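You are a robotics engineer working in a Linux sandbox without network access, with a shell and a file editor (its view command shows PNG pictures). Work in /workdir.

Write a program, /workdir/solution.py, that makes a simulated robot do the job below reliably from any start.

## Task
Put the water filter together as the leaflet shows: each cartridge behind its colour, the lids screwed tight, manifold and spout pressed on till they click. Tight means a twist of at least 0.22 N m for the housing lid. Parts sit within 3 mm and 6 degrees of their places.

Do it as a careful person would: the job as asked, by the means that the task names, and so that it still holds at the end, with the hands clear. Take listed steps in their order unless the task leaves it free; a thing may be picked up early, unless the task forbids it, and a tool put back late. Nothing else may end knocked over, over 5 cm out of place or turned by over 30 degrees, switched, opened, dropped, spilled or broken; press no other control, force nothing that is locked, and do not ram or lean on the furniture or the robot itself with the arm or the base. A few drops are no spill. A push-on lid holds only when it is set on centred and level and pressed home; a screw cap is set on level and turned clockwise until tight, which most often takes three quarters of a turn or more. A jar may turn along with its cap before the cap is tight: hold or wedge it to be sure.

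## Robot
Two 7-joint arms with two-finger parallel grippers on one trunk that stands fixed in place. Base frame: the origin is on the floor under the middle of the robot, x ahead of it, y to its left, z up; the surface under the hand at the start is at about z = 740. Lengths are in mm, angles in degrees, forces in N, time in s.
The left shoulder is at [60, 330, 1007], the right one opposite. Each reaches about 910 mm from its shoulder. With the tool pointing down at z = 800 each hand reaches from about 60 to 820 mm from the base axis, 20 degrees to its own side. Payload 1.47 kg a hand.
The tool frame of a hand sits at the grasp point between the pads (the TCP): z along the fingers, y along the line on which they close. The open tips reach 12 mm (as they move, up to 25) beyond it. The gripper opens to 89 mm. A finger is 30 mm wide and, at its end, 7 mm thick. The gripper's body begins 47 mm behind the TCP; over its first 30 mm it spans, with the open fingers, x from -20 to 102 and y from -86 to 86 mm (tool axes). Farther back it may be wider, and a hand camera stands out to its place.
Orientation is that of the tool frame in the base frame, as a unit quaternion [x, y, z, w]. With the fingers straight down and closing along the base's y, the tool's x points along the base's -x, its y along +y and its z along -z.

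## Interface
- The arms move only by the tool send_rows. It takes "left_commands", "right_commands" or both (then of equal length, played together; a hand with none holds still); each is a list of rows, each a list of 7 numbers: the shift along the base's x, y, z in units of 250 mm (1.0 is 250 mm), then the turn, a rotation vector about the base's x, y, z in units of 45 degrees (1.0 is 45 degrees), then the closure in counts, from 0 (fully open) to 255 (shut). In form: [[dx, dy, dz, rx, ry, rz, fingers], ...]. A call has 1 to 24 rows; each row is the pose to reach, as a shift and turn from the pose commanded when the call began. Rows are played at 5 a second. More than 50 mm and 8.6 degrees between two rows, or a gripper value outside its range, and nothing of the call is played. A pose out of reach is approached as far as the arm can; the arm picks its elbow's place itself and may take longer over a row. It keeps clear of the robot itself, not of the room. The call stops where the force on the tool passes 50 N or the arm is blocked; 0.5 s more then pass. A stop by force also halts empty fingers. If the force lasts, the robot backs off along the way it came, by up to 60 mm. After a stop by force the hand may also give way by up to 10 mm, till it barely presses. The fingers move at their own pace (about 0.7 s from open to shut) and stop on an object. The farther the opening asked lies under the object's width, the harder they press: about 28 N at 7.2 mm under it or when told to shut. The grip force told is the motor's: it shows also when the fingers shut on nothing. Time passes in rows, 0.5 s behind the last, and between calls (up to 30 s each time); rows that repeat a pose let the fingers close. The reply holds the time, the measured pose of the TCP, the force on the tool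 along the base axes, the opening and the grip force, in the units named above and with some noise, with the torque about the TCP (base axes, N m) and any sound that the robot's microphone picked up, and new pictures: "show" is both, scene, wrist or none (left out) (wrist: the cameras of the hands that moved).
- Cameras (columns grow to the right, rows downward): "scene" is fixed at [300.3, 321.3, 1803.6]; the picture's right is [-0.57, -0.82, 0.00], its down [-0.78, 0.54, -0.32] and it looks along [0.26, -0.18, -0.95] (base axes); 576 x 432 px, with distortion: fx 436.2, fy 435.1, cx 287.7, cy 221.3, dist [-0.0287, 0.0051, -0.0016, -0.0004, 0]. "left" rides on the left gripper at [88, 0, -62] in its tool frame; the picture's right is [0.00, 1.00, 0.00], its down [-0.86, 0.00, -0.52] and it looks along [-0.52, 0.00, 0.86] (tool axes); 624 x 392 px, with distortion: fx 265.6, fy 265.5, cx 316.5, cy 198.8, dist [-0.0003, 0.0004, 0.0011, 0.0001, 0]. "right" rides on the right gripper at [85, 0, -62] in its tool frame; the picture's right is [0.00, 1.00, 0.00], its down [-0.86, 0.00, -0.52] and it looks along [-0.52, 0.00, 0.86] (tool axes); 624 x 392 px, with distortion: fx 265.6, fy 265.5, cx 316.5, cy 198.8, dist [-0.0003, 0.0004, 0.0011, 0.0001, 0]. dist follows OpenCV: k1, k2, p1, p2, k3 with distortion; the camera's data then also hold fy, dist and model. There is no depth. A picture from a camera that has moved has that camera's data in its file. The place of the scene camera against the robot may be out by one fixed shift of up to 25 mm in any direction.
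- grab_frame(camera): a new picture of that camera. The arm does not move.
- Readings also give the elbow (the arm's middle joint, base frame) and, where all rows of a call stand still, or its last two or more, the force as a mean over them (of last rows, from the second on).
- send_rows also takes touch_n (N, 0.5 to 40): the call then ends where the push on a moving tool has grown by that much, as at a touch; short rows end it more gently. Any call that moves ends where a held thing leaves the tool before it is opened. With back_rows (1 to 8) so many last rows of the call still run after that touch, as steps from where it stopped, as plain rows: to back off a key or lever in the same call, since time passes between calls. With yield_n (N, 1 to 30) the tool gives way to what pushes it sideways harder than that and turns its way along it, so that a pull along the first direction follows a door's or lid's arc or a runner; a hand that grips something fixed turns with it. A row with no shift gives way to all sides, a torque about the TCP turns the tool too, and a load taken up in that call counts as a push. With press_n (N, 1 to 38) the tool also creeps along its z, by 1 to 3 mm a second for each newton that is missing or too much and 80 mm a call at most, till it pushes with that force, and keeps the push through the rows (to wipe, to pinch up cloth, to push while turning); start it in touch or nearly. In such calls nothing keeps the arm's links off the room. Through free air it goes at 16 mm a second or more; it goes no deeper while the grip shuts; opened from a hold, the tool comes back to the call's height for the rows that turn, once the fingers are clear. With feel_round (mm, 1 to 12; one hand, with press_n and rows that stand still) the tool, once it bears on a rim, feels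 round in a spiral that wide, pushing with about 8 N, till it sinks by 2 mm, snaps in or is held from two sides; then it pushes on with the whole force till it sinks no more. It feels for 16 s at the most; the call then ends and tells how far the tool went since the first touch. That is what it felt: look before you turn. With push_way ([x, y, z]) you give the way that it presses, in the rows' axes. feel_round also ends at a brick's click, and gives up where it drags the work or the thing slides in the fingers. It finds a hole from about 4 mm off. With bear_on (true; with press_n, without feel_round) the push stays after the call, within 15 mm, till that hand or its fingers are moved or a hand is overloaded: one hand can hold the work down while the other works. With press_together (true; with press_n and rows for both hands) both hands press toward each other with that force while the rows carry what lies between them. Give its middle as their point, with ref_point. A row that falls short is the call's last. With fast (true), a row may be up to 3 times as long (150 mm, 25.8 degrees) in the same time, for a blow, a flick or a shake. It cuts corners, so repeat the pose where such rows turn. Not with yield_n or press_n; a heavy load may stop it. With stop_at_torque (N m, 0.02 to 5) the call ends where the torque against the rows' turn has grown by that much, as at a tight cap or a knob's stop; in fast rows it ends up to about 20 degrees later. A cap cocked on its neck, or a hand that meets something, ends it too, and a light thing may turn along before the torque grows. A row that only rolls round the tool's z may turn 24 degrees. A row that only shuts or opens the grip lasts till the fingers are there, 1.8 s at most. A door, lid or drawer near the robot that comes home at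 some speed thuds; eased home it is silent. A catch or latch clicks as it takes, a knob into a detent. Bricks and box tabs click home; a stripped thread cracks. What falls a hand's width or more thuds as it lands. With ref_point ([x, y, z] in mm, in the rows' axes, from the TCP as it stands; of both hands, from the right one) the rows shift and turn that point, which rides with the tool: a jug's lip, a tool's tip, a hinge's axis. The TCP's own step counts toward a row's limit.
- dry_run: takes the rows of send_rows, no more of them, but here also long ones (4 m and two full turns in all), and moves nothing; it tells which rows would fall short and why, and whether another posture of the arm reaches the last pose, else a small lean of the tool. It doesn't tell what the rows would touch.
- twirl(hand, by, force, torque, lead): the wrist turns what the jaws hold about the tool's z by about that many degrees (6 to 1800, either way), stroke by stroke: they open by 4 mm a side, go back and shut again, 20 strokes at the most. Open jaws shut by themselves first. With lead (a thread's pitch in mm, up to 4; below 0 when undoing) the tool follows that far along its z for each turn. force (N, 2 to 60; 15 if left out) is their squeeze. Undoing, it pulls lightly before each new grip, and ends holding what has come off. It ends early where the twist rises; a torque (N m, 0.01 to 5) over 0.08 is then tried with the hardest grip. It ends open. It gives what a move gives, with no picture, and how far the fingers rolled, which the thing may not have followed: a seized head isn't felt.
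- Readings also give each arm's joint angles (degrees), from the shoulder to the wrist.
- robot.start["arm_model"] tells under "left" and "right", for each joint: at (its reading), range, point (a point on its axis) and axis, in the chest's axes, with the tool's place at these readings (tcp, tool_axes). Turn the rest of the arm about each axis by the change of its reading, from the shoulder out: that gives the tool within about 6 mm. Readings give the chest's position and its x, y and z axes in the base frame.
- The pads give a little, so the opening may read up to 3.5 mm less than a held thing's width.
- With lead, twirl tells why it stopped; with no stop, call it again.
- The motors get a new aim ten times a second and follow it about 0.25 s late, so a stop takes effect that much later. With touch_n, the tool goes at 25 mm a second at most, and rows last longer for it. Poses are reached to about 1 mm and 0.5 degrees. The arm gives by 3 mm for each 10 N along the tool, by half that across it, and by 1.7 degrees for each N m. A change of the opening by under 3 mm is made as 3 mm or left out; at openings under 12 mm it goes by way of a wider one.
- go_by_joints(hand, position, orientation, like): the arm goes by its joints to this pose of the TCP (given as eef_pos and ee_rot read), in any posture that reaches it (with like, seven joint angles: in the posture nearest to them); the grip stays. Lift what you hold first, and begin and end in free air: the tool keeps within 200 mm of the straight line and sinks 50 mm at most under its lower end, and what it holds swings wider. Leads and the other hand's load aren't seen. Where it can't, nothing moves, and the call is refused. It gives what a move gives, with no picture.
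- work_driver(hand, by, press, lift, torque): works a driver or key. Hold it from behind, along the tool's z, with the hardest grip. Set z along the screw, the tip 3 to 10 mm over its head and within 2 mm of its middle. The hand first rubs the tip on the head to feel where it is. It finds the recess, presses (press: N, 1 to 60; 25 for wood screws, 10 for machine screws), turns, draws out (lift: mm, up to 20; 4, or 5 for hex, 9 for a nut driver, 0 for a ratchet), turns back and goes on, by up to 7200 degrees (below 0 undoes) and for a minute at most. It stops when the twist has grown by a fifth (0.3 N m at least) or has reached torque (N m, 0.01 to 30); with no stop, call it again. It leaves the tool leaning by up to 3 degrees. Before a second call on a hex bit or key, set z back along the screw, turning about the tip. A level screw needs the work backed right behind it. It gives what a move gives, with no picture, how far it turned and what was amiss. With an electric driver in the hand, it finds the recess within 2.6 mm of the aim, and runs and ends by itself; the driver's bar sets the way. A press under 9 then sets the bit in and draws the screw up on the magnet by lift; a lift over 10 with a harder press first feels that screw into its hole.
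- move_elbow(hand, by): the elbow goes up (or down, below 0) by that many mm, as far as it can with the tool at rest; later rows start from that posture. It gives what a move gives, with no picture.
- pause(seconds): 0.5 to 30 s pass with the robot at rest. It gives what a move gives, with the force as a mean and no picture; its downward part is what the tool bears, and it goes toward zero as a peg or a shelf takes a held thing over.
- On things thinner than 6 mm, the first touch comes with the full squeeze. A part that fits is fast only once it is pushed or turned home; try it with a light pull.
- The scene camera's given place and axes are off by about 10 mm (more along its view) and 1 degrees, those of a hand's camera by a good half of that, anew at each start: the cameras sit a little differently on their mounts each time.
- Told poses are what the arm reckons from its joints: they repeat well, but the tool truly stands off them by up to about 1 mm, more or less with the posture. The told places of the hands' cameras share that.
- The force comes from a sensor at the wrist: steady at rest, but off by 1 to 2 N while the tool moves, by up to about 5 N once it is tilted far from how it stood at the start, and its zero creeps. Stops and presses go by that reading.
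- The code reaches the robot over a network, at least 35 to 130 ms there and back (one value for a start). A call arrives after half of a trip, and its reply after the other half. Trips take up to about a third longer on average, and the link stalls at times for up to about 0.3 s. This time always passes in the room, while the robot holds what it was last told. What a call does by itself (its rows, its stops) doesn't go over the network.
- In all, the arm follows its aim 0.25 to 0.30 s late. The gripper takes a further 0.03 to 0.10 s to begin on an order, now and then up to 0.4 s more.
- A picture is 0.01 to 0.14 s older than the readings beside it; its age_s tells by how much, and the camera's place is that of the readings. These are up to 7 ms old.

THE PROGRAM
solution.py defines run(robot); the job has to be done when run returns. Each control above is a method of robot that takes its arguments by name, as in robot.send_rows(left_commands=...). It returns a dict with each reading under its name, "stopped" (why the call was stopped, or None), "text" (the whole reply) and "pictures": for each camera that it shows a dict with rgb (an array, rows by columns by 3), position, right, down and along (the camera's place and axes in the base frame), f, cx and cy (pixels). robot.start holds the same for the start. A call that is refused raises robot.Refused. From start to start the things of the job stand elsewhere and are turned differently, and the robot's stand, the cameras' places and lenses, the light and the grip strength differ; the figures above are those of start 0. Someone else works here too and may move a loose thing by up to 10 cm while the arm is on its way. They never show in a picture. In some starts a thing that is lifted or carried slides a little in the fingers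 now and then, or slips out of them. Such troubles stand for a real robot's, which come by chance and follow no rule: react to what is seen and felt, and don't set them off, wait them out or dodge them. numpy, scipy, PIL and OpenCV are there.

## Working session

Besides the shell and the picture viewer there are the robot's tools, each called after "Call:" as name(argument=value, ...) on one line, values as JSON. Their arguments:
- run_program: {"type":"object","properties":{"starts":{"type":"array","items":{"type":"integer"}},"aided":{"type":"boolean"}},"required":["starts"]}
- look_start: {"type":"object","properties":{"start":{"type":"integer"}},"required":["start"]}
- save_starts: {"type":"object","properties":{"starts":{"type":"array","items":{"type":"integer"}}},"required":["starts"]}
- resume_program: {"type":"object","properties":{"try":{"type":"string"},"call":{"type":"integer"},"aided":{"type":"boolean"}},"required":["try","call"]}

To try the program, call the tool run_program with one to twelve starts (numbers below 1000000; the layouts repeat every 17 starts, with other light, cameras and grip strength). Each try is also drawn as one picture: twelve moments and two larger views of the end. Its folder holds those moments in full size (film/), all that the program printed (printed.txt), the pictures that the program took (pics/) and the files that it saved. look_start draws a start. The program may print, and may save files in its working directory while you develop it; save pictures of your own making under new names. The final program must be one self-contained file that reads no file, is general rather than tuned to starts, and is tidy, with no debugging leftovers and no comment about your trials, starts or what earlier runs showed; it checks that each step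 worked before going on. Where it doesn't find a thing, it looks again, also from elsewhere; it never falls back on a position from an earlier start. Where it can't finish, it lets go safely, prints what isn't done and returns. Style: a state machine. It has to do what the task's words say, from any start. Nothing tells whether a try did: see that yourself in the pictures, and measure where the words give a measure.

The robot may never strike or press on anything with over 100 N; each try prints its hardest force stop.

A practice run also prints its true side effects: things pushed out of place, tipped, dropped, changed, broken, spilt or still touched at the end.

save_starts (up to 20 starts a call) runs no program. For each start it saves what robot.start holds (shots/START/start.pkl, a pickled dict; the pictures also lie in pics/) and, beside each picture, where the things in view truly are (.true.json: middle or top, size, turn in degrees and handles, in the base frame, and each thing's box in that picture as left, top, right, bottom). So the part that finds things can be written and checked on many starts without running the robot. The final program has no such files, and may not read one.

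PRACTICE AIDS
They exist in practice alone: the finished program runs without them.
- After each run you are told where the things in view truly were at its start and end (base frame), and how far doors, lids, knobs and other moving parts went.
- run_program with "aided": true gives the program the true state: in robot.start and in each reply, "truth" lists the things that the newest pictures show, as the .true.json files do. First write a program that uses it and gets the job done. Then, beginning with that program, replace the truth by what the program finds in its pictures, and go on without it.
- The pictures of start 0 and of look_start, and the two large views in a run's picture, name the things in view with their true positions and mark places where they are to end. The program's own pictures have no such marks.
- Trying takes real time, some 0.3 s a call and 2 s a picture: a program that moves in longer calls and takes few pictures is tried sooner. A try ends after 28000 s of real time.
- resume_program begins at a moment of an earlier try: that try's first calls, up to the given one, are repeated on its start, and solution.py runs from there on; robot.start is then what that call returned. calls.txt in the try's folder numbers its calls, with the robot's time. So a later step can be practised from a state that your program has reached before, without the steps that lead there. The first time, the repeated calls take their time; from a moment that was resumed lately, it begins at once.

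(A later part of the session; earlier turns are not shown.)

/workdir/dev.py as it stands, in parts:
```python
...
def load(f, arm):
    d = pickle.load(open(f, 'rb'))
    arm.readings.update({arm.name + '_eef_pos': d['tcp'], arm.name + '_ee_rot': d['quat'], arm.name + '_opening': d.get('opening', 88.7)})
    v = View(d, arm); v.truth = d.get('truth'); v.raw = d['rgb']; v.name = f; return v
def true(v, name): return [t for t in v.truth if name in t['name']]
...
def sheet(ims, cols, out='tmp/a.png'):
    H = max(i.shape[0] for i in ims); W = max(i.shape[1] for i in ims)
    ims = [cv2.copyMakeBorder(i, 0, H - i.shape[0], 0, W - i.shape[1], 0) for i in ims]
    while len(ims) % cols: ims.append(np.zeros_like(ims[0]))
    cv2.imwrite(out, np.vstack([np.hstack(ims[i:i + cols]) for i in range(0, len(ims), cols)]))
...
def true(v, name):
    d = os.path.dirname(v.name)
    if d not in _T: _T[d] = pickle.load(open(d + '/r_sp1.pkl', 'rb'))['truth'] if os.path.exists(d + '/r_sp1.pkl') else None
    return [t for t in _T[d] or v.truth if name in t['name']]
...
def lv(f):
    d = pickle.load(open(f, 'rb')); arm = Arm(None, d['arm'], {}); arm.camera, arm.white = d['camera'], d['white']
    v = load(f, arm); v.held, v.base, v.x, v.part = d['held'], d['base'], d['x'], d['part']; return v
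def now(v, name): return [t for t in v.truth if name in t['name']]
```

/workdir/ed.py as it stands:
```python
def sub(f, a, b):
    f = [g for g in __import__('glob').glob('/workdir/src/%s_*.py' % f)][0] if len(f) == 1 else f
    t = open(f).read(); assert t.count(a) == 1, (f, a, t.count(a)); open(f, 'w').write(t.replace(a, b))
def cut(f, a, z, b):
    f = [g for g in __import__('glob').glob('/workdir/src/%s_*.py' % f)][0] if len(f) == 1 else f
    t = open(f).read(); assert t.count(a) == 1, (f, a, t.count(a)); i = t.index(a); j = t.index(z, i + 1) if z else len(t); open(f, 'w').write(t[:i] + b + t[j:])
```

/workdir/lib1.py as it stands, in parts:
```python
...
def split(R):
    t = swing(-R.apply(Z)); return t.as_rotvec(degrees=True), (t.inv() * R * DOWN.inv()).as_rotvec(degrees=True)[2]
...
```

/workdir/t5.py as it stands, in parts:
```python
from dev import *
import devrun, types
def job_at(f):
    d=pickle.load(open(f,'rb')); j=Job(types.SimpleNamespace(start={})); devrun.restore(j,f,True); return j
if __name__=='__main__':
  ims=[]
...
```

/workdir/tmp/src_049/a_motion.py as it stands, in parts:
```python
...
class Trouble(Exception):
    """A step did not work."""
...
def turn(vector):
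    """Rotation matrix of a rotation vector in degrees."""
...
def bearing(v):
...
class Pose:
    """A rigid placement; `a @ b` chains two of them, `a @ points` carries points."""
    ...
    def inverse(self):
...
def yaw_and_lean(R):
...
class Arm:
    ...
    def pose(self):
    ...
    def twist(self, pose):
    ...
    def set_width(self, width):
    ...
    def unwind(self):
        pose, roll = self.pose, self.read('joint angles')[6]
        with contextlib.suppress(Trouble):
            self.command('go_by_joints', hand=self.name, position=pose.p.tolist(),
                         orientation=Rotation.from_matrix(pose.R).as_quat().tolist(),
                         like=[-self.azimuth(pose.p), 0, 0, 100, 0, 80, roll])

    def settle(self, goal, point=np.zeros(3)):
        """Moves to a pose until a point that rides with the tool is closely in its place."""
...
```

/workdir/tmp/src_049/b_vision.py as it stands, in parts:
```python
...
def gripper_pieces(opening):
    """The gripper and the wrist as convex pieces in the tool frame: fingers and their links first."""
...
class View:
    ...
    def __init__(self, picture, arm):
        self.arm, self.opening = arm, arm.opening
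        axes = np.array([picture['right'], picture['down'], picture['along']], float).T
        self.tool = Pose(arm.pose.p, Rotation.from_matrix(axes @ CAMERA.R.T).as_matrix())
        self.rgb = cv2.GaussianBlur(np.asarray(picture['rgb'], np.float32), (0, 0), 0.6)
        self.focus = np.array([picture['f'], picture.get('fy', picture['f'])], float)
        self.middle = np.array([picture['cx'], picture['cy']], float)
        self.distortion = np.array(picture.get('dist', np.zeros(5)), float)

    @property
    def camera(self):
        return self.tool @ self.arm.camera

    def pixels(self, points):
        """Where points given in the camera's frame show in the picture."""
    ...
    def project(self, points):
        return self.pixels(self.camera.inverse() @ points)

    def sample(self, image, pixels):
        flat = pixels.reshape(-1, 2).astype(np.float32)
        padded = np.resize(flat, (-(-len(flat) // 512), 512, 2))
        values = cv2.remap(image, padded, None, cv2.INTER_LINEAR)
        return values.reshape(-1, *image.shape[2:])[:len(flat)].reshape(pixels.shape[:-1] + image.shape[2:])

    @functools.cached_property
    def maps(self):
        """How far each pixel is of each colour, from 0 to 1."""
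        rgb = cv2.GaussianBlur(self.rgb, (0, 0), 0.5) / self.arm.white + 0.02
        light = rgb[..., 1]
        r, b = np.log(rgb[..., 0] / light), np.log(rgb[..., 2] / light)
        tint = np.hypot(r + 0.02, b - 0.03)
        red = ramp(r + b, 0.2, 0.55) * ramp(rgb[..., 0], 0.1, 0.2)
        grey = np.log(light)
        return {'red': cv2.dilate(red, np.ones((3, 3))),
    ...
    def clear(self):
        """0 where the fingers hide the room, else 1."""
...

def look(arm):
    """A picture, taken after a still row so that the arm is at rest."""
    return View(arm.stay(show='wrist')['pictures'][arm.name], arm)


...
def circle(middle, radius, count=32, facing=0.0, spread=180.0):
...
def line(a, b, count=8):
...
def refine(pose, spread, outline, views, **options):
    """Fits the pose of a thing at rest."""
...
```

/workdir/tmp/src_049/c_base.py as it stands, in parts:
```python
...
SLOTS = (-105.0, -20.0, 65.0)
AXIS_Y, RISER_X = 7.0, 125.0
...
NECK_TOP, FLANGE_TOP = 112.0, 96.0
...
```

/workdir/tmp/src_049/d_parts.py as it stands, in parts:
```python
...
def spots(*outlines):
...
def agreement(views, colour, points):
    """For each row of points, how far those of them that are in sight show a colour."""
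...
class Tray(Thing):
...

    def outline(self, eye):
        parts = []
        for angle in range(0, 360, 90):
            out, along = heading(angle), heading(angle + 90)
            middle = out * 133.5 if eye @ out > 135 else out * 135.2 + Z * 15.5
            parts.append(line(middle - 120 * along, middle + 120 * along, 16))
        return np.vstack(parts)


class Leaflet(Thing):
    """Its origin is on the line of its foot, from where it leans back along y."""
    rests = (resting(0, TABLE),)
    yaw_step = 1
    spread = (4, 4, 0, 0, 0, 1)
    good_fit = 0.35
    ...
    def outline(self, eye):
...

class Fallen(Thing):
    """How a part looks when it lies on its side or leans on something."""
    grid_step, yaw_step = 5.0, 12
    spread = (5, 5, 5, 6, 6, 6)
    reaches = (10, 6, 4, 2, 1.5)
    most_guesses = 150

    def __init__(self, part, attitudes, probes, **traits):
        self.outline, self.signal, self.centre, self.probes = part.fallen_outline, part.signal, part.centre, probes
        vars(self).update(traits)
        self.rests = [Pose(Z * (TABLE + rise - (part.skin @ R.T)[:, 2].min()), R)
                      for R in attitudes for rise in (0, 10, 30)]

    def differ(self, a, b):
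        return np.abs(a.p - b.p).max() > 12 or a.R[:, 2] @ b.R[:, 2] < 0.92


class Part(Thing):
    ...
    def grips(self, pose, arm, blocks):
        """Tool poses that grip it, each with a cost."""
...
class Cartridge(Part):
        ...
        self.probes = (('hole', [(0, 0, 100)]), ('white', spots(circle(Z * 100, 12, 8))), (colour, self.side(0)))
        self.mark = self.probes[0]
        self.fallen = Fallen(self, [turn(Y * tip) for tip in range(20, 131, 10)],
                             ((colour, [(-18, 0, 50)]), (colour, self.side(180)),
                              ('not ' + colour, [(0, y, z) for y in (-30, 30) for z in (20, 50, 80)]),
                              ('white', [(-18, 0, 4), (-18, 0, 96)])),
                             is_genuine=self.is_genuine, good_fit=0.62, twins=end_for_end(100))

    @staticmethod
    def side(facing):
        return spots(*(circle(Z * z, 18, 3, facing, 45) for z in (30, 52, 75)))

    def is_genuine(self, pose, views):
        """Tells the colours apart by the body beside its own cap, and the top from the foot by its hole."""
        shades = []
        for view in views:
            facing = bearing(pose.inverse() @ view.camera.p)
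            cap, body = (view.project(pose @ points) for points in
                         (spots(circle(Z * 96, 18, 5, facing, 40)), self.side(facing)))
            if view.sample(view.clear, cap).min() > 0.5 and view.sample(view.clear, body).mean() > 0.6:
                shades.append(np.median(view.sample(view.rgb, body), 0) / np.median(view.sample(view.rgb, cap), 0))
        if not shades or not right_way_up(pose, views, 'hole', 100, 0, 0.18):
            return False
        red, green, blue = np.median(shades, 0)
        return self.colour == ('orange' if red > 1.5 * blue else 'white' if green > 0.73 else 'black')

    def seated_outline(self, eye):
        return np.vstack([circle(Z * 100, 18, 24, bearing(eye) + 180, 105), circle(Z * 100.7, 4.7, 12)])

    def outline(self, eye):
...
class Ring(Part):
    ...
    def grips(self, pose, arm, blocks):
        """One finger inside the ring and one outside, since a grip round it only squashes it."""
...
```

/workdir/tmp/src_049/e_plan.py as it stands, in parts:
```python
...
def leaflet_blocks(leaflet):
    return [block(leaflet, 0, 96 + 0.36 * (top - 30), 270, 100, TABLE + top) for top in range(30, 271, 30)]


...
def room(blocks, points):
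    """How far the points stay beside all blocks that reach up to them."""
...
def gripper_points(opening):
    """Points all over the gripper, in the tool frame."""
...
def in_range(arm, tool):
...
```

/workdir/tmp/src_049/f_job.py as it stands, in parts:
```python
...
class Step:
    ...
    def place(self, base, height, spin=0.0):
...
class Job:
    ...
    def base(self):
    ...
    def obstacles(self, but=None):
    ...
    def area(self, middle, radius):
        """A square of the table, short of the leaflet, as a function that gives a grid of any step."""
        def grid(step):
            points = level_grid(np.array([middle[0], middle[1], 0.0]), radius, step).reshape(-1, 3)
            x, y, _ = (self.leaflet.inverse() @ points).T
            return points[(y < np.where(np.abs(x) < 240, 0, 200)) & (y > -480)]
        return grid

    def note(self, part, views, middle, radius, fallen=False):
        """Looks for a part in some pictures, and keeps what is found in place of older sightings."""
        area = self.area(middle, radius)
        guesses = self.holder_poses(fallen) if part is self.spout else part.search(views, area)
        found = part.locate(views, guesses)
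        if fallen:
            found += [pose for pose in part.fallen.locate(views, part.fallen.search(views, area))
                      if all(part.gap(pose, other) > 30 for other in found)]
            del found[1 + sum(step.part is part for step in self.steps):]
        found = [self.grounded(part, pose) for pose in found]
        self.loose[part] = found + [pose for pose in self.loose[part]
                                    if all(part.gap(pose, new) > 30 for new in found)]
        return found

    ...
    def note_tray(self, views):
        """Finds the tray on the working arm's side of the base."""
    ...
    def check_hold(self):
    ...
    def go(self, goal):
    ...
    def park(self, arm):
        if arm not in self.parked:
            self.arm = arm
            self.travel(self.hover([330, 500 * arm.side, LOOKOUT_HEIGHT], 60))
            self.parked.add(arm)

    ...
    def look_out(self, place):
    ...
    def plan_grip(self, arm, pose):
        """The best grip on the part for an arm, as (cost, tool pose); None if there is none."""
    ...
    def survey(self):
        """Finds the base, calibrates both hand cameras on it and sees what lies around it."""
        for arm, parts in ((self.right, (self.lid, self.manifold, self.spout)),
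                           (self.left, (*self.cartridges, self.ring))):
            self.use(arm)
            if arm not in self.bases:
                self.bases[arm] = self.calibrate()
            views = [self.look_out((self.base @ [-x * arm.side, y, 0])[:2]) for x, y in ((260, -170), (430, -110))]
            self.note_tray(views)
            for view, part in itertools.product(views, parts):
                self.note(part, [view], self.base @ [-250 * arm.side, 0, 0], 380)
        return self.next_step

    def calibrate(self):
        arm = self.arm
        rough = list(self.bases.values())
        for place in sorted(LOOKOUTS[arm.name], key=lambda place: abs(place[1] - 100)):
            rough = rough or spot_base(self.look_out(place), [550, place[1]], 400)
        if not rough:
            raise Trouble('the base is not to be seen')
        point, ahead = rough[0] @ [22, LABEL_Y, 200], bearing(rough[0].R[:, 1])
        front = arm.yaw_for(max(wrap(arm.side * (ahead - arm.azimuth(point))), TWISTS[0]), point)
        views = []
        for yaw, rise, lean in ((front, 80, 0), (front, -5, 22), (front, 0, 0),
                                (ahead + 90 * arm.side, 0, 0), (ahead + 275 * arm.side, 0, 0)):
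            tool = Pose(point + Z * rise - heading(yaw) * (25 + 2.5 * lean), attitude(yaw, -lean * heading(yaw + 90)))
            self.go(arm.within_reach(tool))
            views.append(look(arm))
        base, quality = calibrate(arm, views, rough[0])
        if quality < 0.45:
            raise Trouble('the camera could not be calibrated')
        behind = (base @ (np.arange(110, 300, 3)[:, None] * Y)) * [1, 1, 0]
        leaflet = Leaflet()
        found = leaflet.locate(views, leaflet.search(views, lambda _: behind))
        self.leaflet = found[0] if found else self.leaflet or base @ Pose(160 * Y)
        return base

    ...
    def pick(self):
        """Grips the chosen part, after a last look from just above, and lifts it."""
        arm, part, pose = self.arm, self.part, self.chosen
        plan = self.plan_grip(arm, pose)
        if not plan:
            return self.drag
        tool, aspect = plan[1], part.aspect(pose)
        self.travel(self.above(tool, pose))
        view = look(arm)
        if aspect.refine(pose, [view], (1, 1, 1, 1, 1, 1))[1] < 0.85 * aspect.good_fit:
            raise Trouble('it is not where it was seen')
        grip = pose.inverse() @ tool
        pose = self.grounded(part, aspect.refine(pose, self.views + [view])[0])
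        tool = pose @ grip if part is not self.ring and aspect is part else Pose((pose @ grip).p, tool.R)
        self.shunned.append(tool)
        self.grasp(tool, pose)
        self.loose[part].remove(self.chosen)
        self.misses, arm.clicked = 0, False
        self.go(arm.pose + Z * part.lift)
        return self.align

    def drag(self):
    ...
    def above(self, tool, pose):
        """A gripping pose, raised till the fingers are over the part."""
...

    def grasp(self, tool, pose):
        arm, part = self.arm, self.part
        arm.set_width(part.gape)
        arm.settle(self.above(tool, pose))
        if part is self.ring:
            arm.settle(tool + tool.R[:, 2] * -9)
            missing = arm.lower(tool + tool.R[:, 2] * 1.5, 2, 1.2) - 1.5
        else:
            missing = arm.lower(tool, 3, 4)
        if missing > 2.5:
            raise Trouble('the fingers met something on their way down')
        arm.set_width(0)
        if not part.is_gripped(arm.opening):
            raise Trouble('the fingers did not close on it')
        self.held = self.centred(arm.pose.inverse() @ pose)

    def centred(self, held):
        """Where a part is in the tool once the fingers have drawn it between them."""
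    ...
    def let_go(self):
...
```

View /workdir/tmp/a.png

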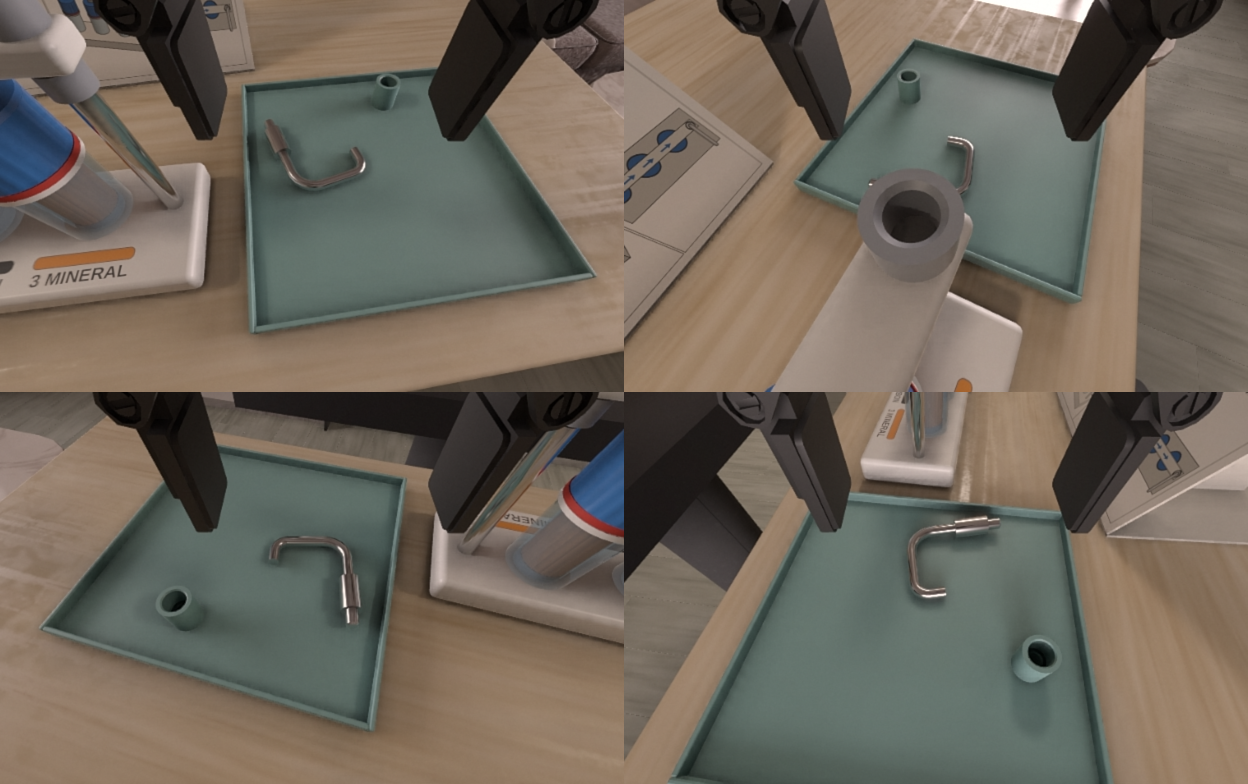

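```bash
cd /workdir && ls shots | head -30 | tr '\n' ' '; ls shots/0 shots/0/pics; cat > t13.py <<'E'
from dev import *
import json
ims=[]
for s in range(17):
    if not os.path.exists(f'shots/{s}/start.pkl'): continue
    st=pickle.load(open(f'shots/{s}/start.pkl','rb')); p=st['pictures']['scene']
    T=json.load(open(glob.glob(f'shots/{s}/pics/*scene*.true.json')[0])); T=T if isinstance(T,list) else T.get('things',T)
    b=[t for t in T if 'base' in t['name']]
    if not b: continue
    b=b[0]; B=Pose([*b['centre'][:2],740],turn(Z*(b['yaw'])))
    xs=np.arange(-900,900,5.); ys=np.arange(600,-400,-5.)
    P=B@np.stack([*np.meshgrid(xs,ys),np.zeros((len(ys),len(xs)))],-1)
    R=np.array([p['right'],p['down'],p['along']]); q=(P-p['position'])@R.T
    uv=(q[...,:2]/q[...,2:]*p['f']+[p['cx'],p['cy']]).astype(np.float32)
    im=np.ascontiguousarray(cv2.remap(p['rgb'],uv,None,cv2.INTER_LINEAR)[:,:,::-1])
    for x in (-600,0,600): cv2.line(im,((x+900)//5,0),((x+900)//5,200),(0,0,255),1)
    for y in (-200,0): cv2.line(im,(0,(600-y)//5),(360,(600-y)//5),(0,0,255),1)
    cv2.putText(im,str(s),(2,14),0,.5,(0,255,255),1); ims.append(im)
sheet(ims,4)
E
python t13.py
```

```text
0 1 10 11 12 13 14 15 16 2 3 4 5 6 7 8 9 shots/0:
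pics
start.pkl

shots/0/pics:
000_left.json
000_left.png
000_left.true.json
000_right.json
000_right.png
000_right.true.json
000_scene.json
000_scene.png
000_scene.true.json
```

View /workdir/tmp/a.png

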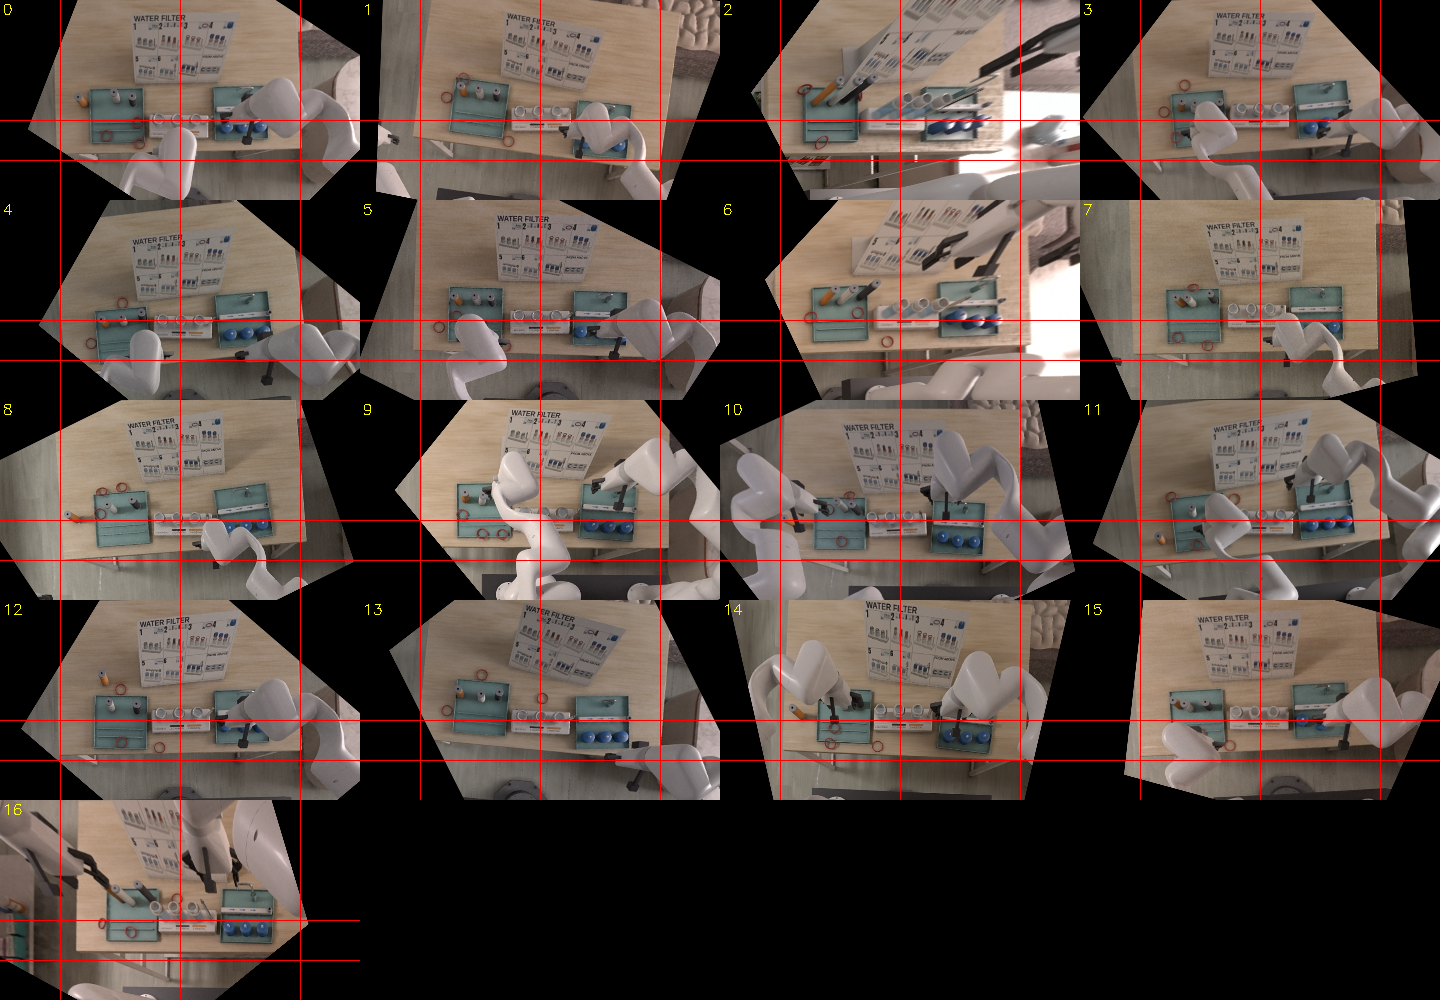

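```bash
cd /workdir && cat > t13.py <<'E'
from dev import *
import t5, src.f_job as J, src.e_plan as E
j=t5.job_at('runs/049_start27/j0202_pick.pk'); p=j.chosen
print('leaflet',j.leaflet.p, bearing(j.leaflet.R[:,0]),'ring in leaflet',j.leaflet.inverse()@p.p, 'high',bearing(-p.R[:,2]))
blocks=np.array(j.obstacles(but=p))
for a in (j.left,j.right):
    G=[(c,t) for t,c in j.ring.grips(p,a,blocks)]
    R=[(c,t) for c,t in G if in_range(a,t)]
    print(a.name,len(G),len(R))
    pts=gripper_points(21)
    L=leaflet_blocks(j.leaflet); O=[b for b in j.obstacles(but=p) if b not in L]
    for c,t in sorted(R,key=lambda x:x[0])[:14]: print('  ',round(c),(t.p-p.p).round(),round(a.twist(t)),yaw_and_lean(t.R)[1].round(),round(room(L,t@pts),1),round(room(O,t@pts),1))
for r in sorted(glob.glob('runs/049_start*')):
    f=sorted(glob.glob(r+'/j*_find.pk'))[0]; j=t5.job_at(f)
    T=None
    for g in sorted(glob.glob(r+'/v00*.pkl')):
        t=[t for t in pickle.load(open(g,'rb'))['truth'] if 'leaflet' in t['name']]
        if t: T=t[0]; break
    if T: print(r,(j.leaflet.inverse()@T['centre']).round(),T['size'],T['yaw'],round(bearing(j.leaflet.R[:,0])), (j.base.inverse()@j.leaflet.p).round())
E
python t13.py; grep -n "ring on housing 3" -A3 runs/035_start10/log.txt 2>/dev/null | head -20
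```

```text
leaflet [655.  214.1 740. ] -88.13543680015573 ring in leaflet [-247.   -13.5   13.9] high 179.29994801993288
left 34 33
   5 [-9. 12. 30.] 224 [ 0. 26. -0.] 0.0 3.8
   5 [-9. 12. 30.] 44 [ 0. 26. -0.] 0.0 3.8
   7 [ -1. -21.  26.] 318 [ 0. 26. -0.] 0.0 3.1
   7 [ -1. -21.  26.] 138 [ 0. 26. -0.] 0.0 3.1
   7 [-11.   7.  31.] 240 [ 0. 26. -0.] 0.0 3.9
   7 [-11.   7.  31.] 60 [ 0. 26. -0.] 0.0 3.9
   8 [-0. 21. 26.] 194 [ 0. 26. -0.] 0.0 3.7
   9 [-5. 17. 28.] 209 [ 0. 26. -0.] 0.0 5.3
   9 [-5. 17. 28.] 29 [ 0. 26. -0.] 0.0 5.3
   9 [ -9. -12.  30.] 287 [ 0. 26. -0.] 0.0 3.7
   9 [ -9. -12.  30.] 107 [ 0. 26. -0.] 0.0 3.7
   10 [-11.  -6.  31.] 271 [ 0. 26. -0.] 0.0 4.1
   10 [-11.  -6.  31.] 91 [ 0. 26. -0.] 0.0 4.1
   11 [-11.   0.  32.] 256 [ 0. 26. -0.] 0.0 50.0
right 34 0
runs/049_start19 [-20.  91. 133.] [420.0, 193.0, 265.0] -87.0 -87 [ -0. 207.   0.]
runs/049_start20 [-43.  90. 133.] [420.0, 193.0, 265.0] -96.0 -96 [  0. 203.   0.]
runs/049_start21 [-21.  92. 133.] [420.0, 193.0, 265.0] -90.0 -90 [ -0. 164.   0.]
runs/049_start22 [  7.  90. 133.] [420.0, 193.0, 265.0] -89.0 -89 [  0. 209.   0.]
runs/049_start23 [-38.  89. 133.] [420.0, 193.0, 265.0] -91.0 -92 [ -0. 224.   0.]
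runs/049_start24 [ 18.  92. 133.] [420.0, 193.0, 265.0] -87.0 -87 [ -0. 176.   0.]
runs/049_start25 [  6.  90. 133.] [420.0, 193.0, 265.0] -87.0 -87 [ -0. 247.   0.]
runs/049_start26 [-12.  89. 133.] [420.0, 193.0, 265.0] -94.0 -94 [  0. 222.   0.]
runs/049_start27 [ 34.  91. 133.] [420.0, 193.0, 265.0] -88.0 -88 [  0. 177.   0.]
runs/049_start28 [-28.  91. 133.] [420.0, 193.0, 265.0] -87.0 -87 [  0. 208.   0.]
59:#196 314s find [sealing ring on housing 3]
60-   left [631.7 459.  754.1] err [ 0.7 -1.   0.1] tilt 25.4/26
61:#200 323s pick [sealing ring on housing 3]
62-   TROUBLE there is no way to grip it left [ 632.2  458.3 1046.2] 88.8
63:   > sealing ring on housing 3: there is no way to grip it
64:#200 323s recover [sealing ring on housing 3]
65:#202 327s find [sealing ring on housing 3]
66-   left [631.6 459.  753.8] err [ 0.6 -1.  -0.2] tilt 25.6/26
67:#206 335s pick [sealing ring on housing 3]
68-   TROUBLE there is no way to grip it left [631.4 458.8 987.6] 88.8
69:   > sealing ring on housing 3: there is no way to grip it
70:#206 335s recover [sealing ring on housing 3]
71:#208 338s find [sealing ring on housing 3]
72-   left [631.4 459.2 753.9] err [ 0.4 -0.8 -0.1] tilt 25.6/26
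73:#212 347s pick [sealing ring on housing 3]
74-   tool [618.7 481.4 783. ] lean [  3.7 -16.3   0. ] twist 199 opening 6.0 held [-9.9 23.5 30. ]
75:#226 366s align [sealing ring on housing 3]
76-   hold [-12.8  25.3  24.9] d [-2.8  1.8 -5.1] [-12.1   2.7   3.8] before err [ 3.1  1.8 -3.8] tilt 26.1/18 after err [ 0.5 -1.6  0.6] tilt 18.1/18 1.0
77:#227 367s put_down [sealing ring on housing 3]
78:#233 380s find [sealing ring on housing 3]
```

```bash
cd /workdir && cat src/c_base.py | sed -n 1,40p; python - <<'E'
from ed import *
sub('src/d_parts.py', """    def outline(self, eye):
        return self.foot

""", """    def outline(self, eye):
        return self.foot

    def centred(self, pose, views):
        \"\"\"Slides a pose along the foot till both ends fit.\"\"\"
        shifts = np.arange(-120, 121, 3)[:, None, None] * X
        score = 0
        for side in (1, -1):
            end = spots(line([210 * side, 4, 10], [210 * side, 25, 70])) + shifts
            score += (agreement(views, 'white', pose @ (end - 7 * side * X))
                      * agreement(views, 'not white', pose @ (end + 7 * side * X)))
        return pose @ Pose(shifts[score.argmax(), 0])

""")
sub('src/f_job.py', "self.leaflet = found[0] if found else", "self.leaflet = leaflet.centred(found[0], views) if found else")
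E
cat > t13.py <<'E'
from dev import *
import t5
for r in sorted(glob.glob('runs/049_start*'))+sorted(glob.glob('runs/039_start*')):
    fs=sorted(glob.glob(r+'/j*_find.pk'))
    j=t5.job_at(fs[0]); T=None
    V=sorted(glob.glob(r+'/v00*survey*.pkl'))
    for g in V:
        t=[t for t in pickle.load(open(g,'rb'))['truth'] if 'leaflet' in t['name']]
        if t: T=t[0]; break
    out=[]
    for a in (j.right,j.left):
        vs=[v for v in map(lv,V) if v.arm.name==a.name]
        vs=vs[-7:-2]
        for v in vs: v.arm.camera,v.arm.white=a.camera,a.white
        out.append(((Leaflet().centred(j.leaflet,vs)).inverse()@T['centre']).round()[0])
    print(r,(j.leaflet.inverse()@T['centre']).round()[0],out)
E
python t13.py
```

```text
from src.b_vision import *  # dev


# ---------------------------------------------------------------------------------------------
# The base: x runs toward the riser, y away from the labels
# ---------------------------------------------------------------------------------------------

SLOTS = (-105.0, -20.0, 65.0)
AXIS_Y, RISER_X = 7.0, 125.0
LABEL_Y, LABEL_Z = -33.15, 30.4
NECK_TOP, FLANGE_TOP = 112.0, 96.0


def label_outline(eye=None):
    """The black and the orange bar."""
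    parts = []
    for x in SLOTS[1:]:
        for sign in (1, -1):
            y = LABEL_Y + 4.78 * sign
            parts.append(line([x - 30, y, LABEL_Z], [x + 30, y, LABEL_Z], 10))
            parts.append(circle([x + 30.65 * sign, LABEL_Y, LABEL_Z], 4.78, 5, 90 - 90 * sign, 25))
    return np.vstack(parts)


def bare_base_outline(eye):
    parts = [label_outline()]
    for x in SLOTS:
        middle = np.array([x, AXIS_Y, NECK_TOP])
        parts += [circle(middle, 19.55, 28), circle(middle, 23.45, 14, bearing(middle - eye), 70)]
    return np.vstack(parts)


def spot_base(view, around, radius):
    """Rough poses of the base: wherever a black and an orange bar lie in line on something pale."""
    step = 1.5
    grid = level_grid(np.array([around[0], around[1], TABLE + LABEL_Z]), radius, step)
    plan = view.sample(view.rgb, view.project(grid))
    blue = plan[..., 2]
    ground = cv2.morphologyEx(blue, cv2.MORPH_CLOSE, cv2.getStructuringElement(cv2.MORPH_ELLIPSE, (13, 13)))
    marks = cv2.morphologyEx((blue < 0.62 * ground).astype(np.uint8), cv2.MORPH_OPEN, np.ones((3, 3)))
runs/049_start19 -20.0 [np.float64(1.0), np.float64(1.0)]
runs/049_start20 -43.0 [np.float64(-1.0), np.float64(2.0)]
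runs/049_start21 -21.0 [np.float64(-0.0), np.float64(3.0)]
runs/049_start22 7.0 [np.float64(1.0), np.float64(-2.0)]
runs/049_start23 -38.0 [np.float64(-2.0), np.float64(-2.0)]
runs/049_start24 18.0 [np.float64(-45.0), np.float64(18.0)]
runs/049_start25 6.0 [np.float64(-0.0), np.float64(-0.0)]
runs/049_start26 -12.0 [np.float64(-27.0), np.float64(-24.0)]
runs/049_start27 34.0 [np.float64(49.0), np.float64(-2.0)]
runs/049_start28 -28.0 [np.float64(-1.0), np.float64(-1.0)]
runs/039_start0 -9.0 [np.float64(0.0), np.float64(9.0)]
runs/039_start13 35.0 [np.float64(2.0), np.float64(5.0)]
runs/039_start15 -38.0 [np.float64(4.0), np.float64(-2.0)]
runs/039_start16 -16.0 [np.float64(-28.0), np.float64(-1.0)]
runs/039_start2 -19.0 [np.float64(2.0), np.float64(2.0)]
runs/039_start3 -43.0 [np.float64(2.0), np.float64(-1.0)]
runs/039_start4 -22.0 [np.float64(5.0), np.float64(5.0)]
runs/039_start5 9.0 [np.float64(6.0), np.float64(-0.0)]
runs/039_start8 3.0 [np.float64(-0.0), np.float64(-3.0)]
runs/039_start9 -11.0 [np.float64(1.0), np.float64(-17.0)]
```

```bash
cd /workdir && python - <<'E'
from ed import *
cut('src/d_parts.py', "    def centred(self, pose, views):", "class Fallen", '''    @staticmethod
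    def centred(pose, views):
        """Slides a pose along the foot till the colour of the paper stops at both its ends."""
        shifts = np.arange(-120, 121, 2)[:, None, None] * X
        score = 0
        for view, side in itertools.product(views, (1, -1)):
            end = spots(line([210 * side, 4, 10], [210 * side, 36, 100], 16)) + shifts
            inner, outer = (view.project(pose @ (end + gap * side * X)) for gap in (-3, 3))
            step = (view.sample(view.maps['vivid'], inner) - view.sample(view.maps['vivid'], outer)) @ [0, -1, 1]
            score += (np.clip(step, -20, 20) * view.sample(view.clear, inner) * view.sample(view.clear, outer)).sum(1)
        return pose @ Pose(shifts[score.argmax(), 0])


''')
E
grep -n "class Fallen" -B3 src/d_parts.py; python t13.py
```

```text
170-        return pose @ Pose(shifts[score.argmax(), 0])
171-
172-
173:class Fallen(Thing):
runs/049_start19 -20.0 [np.float64(2.0), np.float64(-128.0)]
runs/049_start20 -43.0 [np.float64(-1.0), np.float64(-125.0)]
runs/049_start21 -21.0 [np.float64(1.0), np.float64(3.0)]
runs/049_start22 7.0 [np.float64(-69.0), np.float64(-3.0)]
runs/049_start23 -38.0 [np.float64(-2.0), np.float64(-0.0)]
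runs/049_start24 18.0 [np.float64(134.0), np.float64(136.0)]
runs/049_start25 6.0 [np.float64(2.0), np.float64(-68.0)]
runs/049_start26 -12.0 [np.float64(-0.0), np.float64(-74.0)]
runs/049_start27 34.0 [np.float64(-72.0), np.float64(-2.0)]
runs/049_start28 -28.0 [np.float64(-2.0), np.float64(2.0)]
runs/039_start0 -9.0 [np.float64(-125.0), np.float64(-69.0)]
runs/039_start13 35.0 [np.float64(1.0), np.float64(-1.0)]
runs/039_start15 -38.0 [np.float64(4.0), np.float64(-72.0)]
runs/039_start16 -16.0 [np.float64(2.0), np.float64(-72.0)]
runs/039_start2 -19.0 [np.float64(1.0), np.float64(3.0)]
runs/039_start3 -43.0 [np.float64(1.0), np.float64(-127.0)]
runs/039_start4 -22.0 [np.float64(4.0), np.float64(88.0)]
runs/039_start5 9.0 [np.float64(-67.0), np.float64(1.0)]
runs/039_start8 3.0 [np.float64(1.0), np.float64(-71.0)]
runs/039_start9 -11.0 [np.float64(-71.0), np.float64(-73.0)]
```

```bash
cd /workdir && cat > t15.py <<'E'
from dev import *
import t5
ims=[]
for r,h in (('049_start24','right'),('049_start26','left'),('049_start27','right')):
    r='runs/'+r; j=t5.job_at(sorted(glob.glob(r+'/j*_find.pk'))[0]); a=getattr(j,h)
    vs=[v for v in map(lv,sorted(glob.glob(r+'/v00*survey*.pkl'))) if v.arm.name==h][-7:]
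    for v in (vs[0],vs[1],vs[3],vs[5]):
        v.arm.camera,v.arm.white=a.camera,a.white
        im=v.raw[:,:,::-1].copy(); im[...,1]=np.clip(im[...,1]+60*v.maps['white'],0,255); ims.append(cv2.resize(im[::-1,::-1],None,fx=.6,fy=.6))
sheet(ims,4)
E
python t15.py
```

```text
(no output)
```

View /workdir/tmp/a.png

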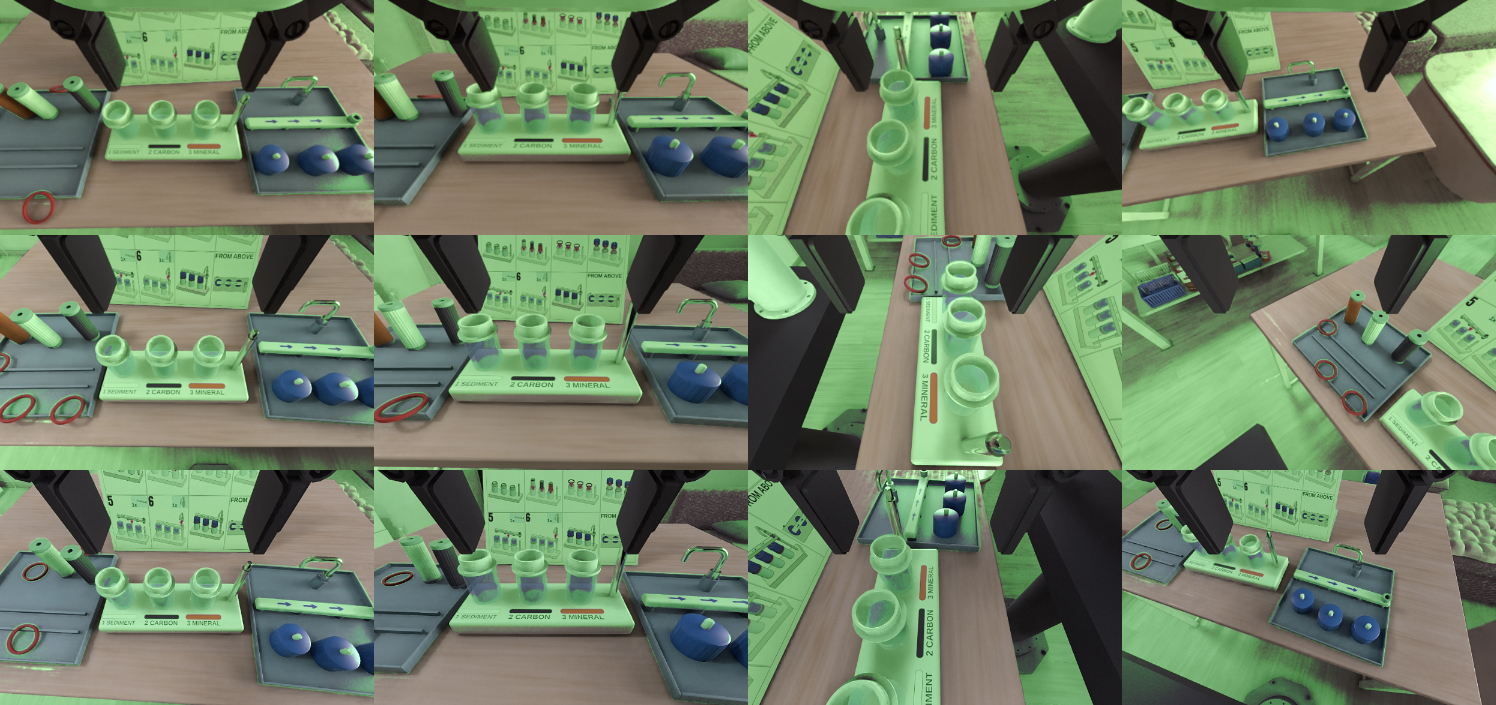

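```bash
cd /workdir && python - <<'E'
from ed import *
cut('src/d_parts.py', "    @staticmethod\n    def centred(pose, views):", "class Fallen", '''    @staticmethod
    def centred(pose, views):
        """Slides a pose along the foot till the white of the paper stops at both its ends."""
        shifts = np.arange(-120, 121, 2)[:, None, None] * X
        score = 0
        for view, side, gap in itertools.product(views, (1, -1), (3, 7, 11)):
            end = spots(line([210 * side, 4, 10], [210 * side, 29, 80])) + shifts
            inner, outer = (view.project(pose @ (end + way * gap * side * X)) for way in (-1, 1))
            step = view.sample(view.maps['white'], inner) - view.sample(view.maps['white'], outer)
            score += (step * view.sample(view.clear, inner) * view.sample(view.clear, outer)).sum(1)
        return pose @ Pose(shifts[score.argmax(), 0])


''')
E
cat > t13.py <<'E'
from dev import *
import t5
for r in sorted(glob.glob('runs/049_start*'))+sorted(glob.glob('runs/039_start*')):
    fs=sorted(glob.glob(r+'/j*_find.pk'))
    j=t5.job_at(fs[0]); T=None
    V=sorted(glob.glob(r+'/v00*survey*.pkl'))
    for g in V:
        t=[t for t in pickle.load(open(g,'rb'))['truth'] if 'leaflet' in t['name']]
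        if t: T=t[0]; break
    out=[]; A=[]
    for a in (j.right,j.left):
        vs=[v for v in map(lv,V) if v.arm.name==a.name]
        vs=vs[-2:]
        for v in vs: v.arm.camera,v.arm.white=a.camera,a.white
        A+=vs
        out.append(int(((Leaflet().centred(j.leaflet,vs)).inverse()@T['centre'])[0]))
    out.append(int(((Leaflet().centred(j.leaflet,A)).inverse()@T['centre'])[0]))
    print(r,(j.leaflet.inverse()@T['centre']).round()[0],out)
E
python t13.py
```

```text
runs/049_start19 -20.0 [-2, 9, -2]
runs/049_start20 -43.0 [-15, -1, -3]
runs/049_start21 -21.0 [-1, 6, 0]
runs/049_start22 7.0 [-4, 0, 0]
runs/049_start23 -38.0 [-16, -2, -4]
runs/049_start24 18.0 [0, 38, 0]
runs/049_start25 6.0 [1, 5, 1]
runs/049_start26 -12.0 [-12, -4, -6]
runs/049_start27 34.0 [-5, 0, -1]
runs/049_start28 -28.0 [-6, 0, -6]
runs/039_start0 -9.0 [-6, 0, 0]
runs/039_start13 35.0 [-4, 9, -4]
runs/039_start15 -38.0 [-2, 0, 0]
runs/039_start16 -16.0 [-1, 2, 0]
runs/039_start2 -19.0 [-1, 10, -1]
runs/039_start3 -43.0 [-14, 0, -2]
runs/039_start4 -22.0 [2, 6, 2]
runs/039_start5 9.0 [-1, 0, 0]
runs/039_start8 3.0 [0, 12, 0]
runs/039_start9 -11.0 [-1, -3, -3]
```

```bash
cd /workdir && python - <<'E'
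from ed import *
f='src/f_job.py'
sub(f, "self.leaflet = leaflet.centred(found[0], views) if found else", "self.leaflet = found[0] if found else")
sub(f, '''sees what lies around it."""
        for arm''', '''sees what lies around it."""
        views = []
        for arm''')
sub(f, '''            views = [self.look_out((self.base @ [-x * arm.side, y, 0])[:2]) for x, y in ((260, -170), (430, -110))]
            self.note_tray(views)
            for view, part in itertools.product(views, parts):''', '''            views += [self.look_out((self.base @ [-x * arm.side, y, 0])[:2]) for x, y in ((260, -170), (430, -110))]
            self.leaflet = Leaflet.centred(self.leaflet, views)
            self.note_tray(views[-2:])
            for view, part in itertools.product(views[-2:], parts):''')
sub('src/e_plan.py', "270, 100, TABLE + top)", "222, 100, TABLE + top)")
sub(f, "return points[(y < np.where(np.abs(x) < 240, 0, 200)) & (y > -480)]", "return points[(y < np.where(np.abs(x) < 215, 0, 200)) & (y > -440) & (np.abs(x) < 660)]")
sub(f, '''        area = self.area(middle, radius)
''', '''        area = self.area(middle, radius)
        for view, screen in itertools.product(views, self.screens() if fallen else ()):
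            view.hide(view.camera.inverse() @ screen)
''')
sub(f, '''    def note(self, part''', '''    def screens(self):
        """The corners of the tall things that may hide a fallen part."""
        housings = [self.base @ spots(*(circle([x, AXIS_Y, z], 25, 8) for z in (60, NECK_TOP))) for x in SLOTS]
        return housings + [step.place(self.base, step.part.home) @ step.part.skin for step in self.steps if step.done]

    def note(self, part''')
g='src/b_vision.py'
cut(g, "    @functools.cached_property\n    def clear(self):", "def look(arm)", '''    def hide(self, corners):
        """Rules out what lies behind a convex thing, given in the camera's frame."""
        hull = cv2.convexHull(self.pixels(corners).astype(np.int32))
        cv2.fillConvexPoly(self.clear, hull, 0)
        cv2.polylines(self.clear, [hull], True, 0, 5)


''')
sub(g, "        self.arm, self.opening = arm, arm.opening\n", "        self.arm = arm\n")
sub(g, '''np.zeros(5)), float)
''', '''np.zeros(5)), float)
        self.clear = np.zeros(self.rgb.shape[:2], np.float32)       # 1 where the room is in sight
        self.clear[3:-3, 3:-3] = 1
        for piece in gripper_pieces(arm.opening)[:6]:
            self.hide(arm.camera.inverse() @ piece)
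''')
sub(f, '''        self.grasp(tool, pose)
        self.loose[part].remove(self.chosen)
        self.misses, arm.clicked = 0, False
        self.go(arm.pose + Z * part.lift)
        return self.align
''', '''        unloaded = self.grasp(tool, pose)
        self.misses, arm.clicked, start = 0, False, arm.pose
        for rise, stride in ((8, 3), (30, 4), (part.lift, 40)):
            arm.go(start + Z * rise, stride)
            if (unloaded - arm.force)[2] > 3.5:
                arm.go(start, 4)
                self.let_go()
                raise Trouble('something came up with it')
        self.loose[part].remove(self.chosen)
        self.check_hold()
        return self.align
''')
sub(f, '''    def grasp(self, tool, pose):
        arm, part = self.arm, self.part
        arm.set_width(part.gape)
        arm.settle(self.above(tool, pose))
''', '''    def grasp(self, tool, pose):
        """Closes the fingers on the part; gives the force that the wrist felt before."""
        arm, part = self.arm, self.part
        arm.set_width(part.gape)
        arm.settle(self.above(tool, pose))
        unloaded = arm.force
''')
sub(f, '''        self.held = self.centred(arm.pose.inverse() @ pose)
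''', '''        self.held = self.centred(arm.pose.inverse() @ pose)
        return unloaded
''')
E
grep -n "opening" src/b_vision.py src/c_base.py | head; sed -n 55,88p src/c_base.py
cat > t13.py <<'E'
from dev import *
import t5
r='runs/049_start19'
j=t5.job_at(r+'/j0421_find.pk'); pose=j.loose[j.spout][0]
vs=[lv(f) for f in sorted(glob.glob(r+'/v04[23]*_find*'))]
T=now(vs[0],'spout')[0]; print(T, pose@j.spout.centre)
for k in (0,1):
    j.loose[j.spout]=[]; t=time.time()
    if k==0: j.screens=lambda:[]
    else: del j.screens
    print([(p@[33,0,49.3]).round() for p in j.note(j.spout,vs,pose@j.spout.centre,140,True)],time.time()-t)
for a,b in ((437,443),(468,474)):
    vs=[lv(f) for f in sorted(glob.glob(r+'/v*_sweep*')) if a<=int(f.split('/v')[1][:4])<=b]; t=time.time()
    print(len(vs),[(p@[33,0,49.3]).round() for p in j.note(j.spout,vs,[600,-300],420,True)],time.time()-t)
j=t5.job_at('runs/049_start27/j0202_pick.pk'); j.leaflet=j.leaflet@Pose(X*34); print(j.plan_grip(j.left,j.chosen))
E
python t13.py
```

```text
src/b_vision.py:8:def gripper_pieces(opening):
src/b_vision.py:10:    half, tip = opening / 2, tip_length(opening)
src/b_vision.py:11:    elbow = np.interp(opening, [0, 44, 88], [50, 71, 87]), -np.interp(opening, [0, 44, 88], [40, 48, 70])
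src/b_vision.py:48:        for piece in gripper_pieces(arm.opening)[:6]:
            poses.append(labels @ Pose([-np.mean(SLOTS[1:]), -LABEL_Y, -LABEL_Z]))
    return poses


def calibrate(arm, views, base):
    """Finds how the hand's camera really sits, and the base, from several views of the base."""
    edges = []
    for view in views:
        for rough in spot_base(view, base.p, 220)[:1]:
            pose, quality = refine(rough, (6, 6, 15, 0, 0, 2), label_outline, [view])
            if quality > 0.6:
                points = label_outline()[:, :3]
                edges.append((view, points, view.project(pose @ points)))
    if len(edges) < 3:
        raise Trouble('the base is not seen well enough')
    spread = np.array([20, 20, 0, 0, 0, 3, 10, 10, 10, 0.7, 0.7, 0.7])
    camera = arm.camera

    def placing(x, view):
        return (view.tool @ camera.nudged(x[6:])).inverse() @ base.nudged(x[:6])

    def misses(y):
        return np.concatenate([(view.pixels(placing(y * spread, view) @ points) - at).ravel() / 5
                               for view, points, at in edges] + [y])

    x = least_squares(misses, np.zeros(12), loss='soft_l1').x * spread
    base, camera = base.nudged(x[:6]), camera.nudged(x[6:])
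    x, quality = fit(placing, spread / 2, bare_base_outline, views, (3, 2, 1.5, 1.5))
    base, arm.camera = base.nudged(x[:6]), camera.nudged(x[6:])
    plate = base @ [(x, y, LABEL_Z) for x in range(-55, 100, 5) for y in (-25, -52)]
    arm.white = np.median(np.vstack([view.sample(view.rgb, view.project(plate)) for view in views]), 0)
    for view in views:
        del view.maps
    return base, quality
{'name': 'swivel spout', 'centre': [561.0, -198.0, 754.0], 'size': [18.0, 84.0, 99.0], 'yaw': -128.0, 'tilt': 93, 'foot_top_z': [741.0, 766.0]} [ 536.2 -200.1  760.6]
[] 6.841811895370483
[array([ 561., -198.,  755.])] 7.636204242706299
4 [] 32.28803586959839
4 [array([745., 121., 796.]), array([506.,  47., 768.])] 35.81759333610535
(np.float64(19.815954161816563), <src.a_motion.Pose object at 0x7f28779ac890>)
```

```bash
cd /workdir && cat > t13.py <<'E'
from dev import *
import t5
r='runs/049_start19'
j=t5.job_at(r+'/j0421_find.pk'); pose=j.loose[j.spout][0]
vs=[lv(f) for f in sorted(glob.glob(r+'/v04[23]*_find*'))]
j.loose[j.spout]=[]
P=j.note(j.spout,vs,pose@j.spout.centre,140,True)[0]; F=j.spout.fallen; ims=[]
for a,b in ((437,443),(468,474)):
    vs=[lv(f) for f in sorted(glob.glob(r+'/v*_sweep*')) if a<=int(f.split('/v')[1][:4])<=b]
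    for v,s in itertools.product(vs,j.screens()): v.hide(v.camera.inverse()@s)
    for w in [[v] for v in vs]+[vs]: print([round(float(agreement(w,c,(P@p)[None])[0]),2) for c,p in F.probes], round(F.refine(P,w)[1],2))
    for v in vs:
        im=v.raw[:,:,::-1].copy(); im[...,1]=np.clip(im[...,1]+60*v.maps['metal'],0,255); im[...,2]=np.clip(im[...,2]+80*(1-v.clear),0,255); ims.append(cv2.resize(im[::-1,::-1],None,fx=.6,fy=.6))
sheet(ims,4)
E
python t13.py
```

```text
[0.0, 0.4, 1.0, 1.0, 1.0] 0.57
[0.93, 0.94, 1.0, 0.95, 1.0] 0.84
[0.5, 0.75, 1.0, 1.0, 1.0] 0.66
[0.29, 0.66, 0.79, 1.0, 1.0] 0.58
[0.43, 0.69, 0.95, 0.99, 1.0] 0.67
[0.0, 0.41, 1.0, 1.0, 1.0] 0.72
[0.49, 0.81, 0.99, 0.98, 1.0] 0.82
[0.01, 0.58, 1.0, 1.0, 1.0] 0.52
[1.0, 1.0, 1.0, 1.0, 1.0] 0.66
[0.37, 0.7, 1.0, 0.99, 1.0] 0.65
```

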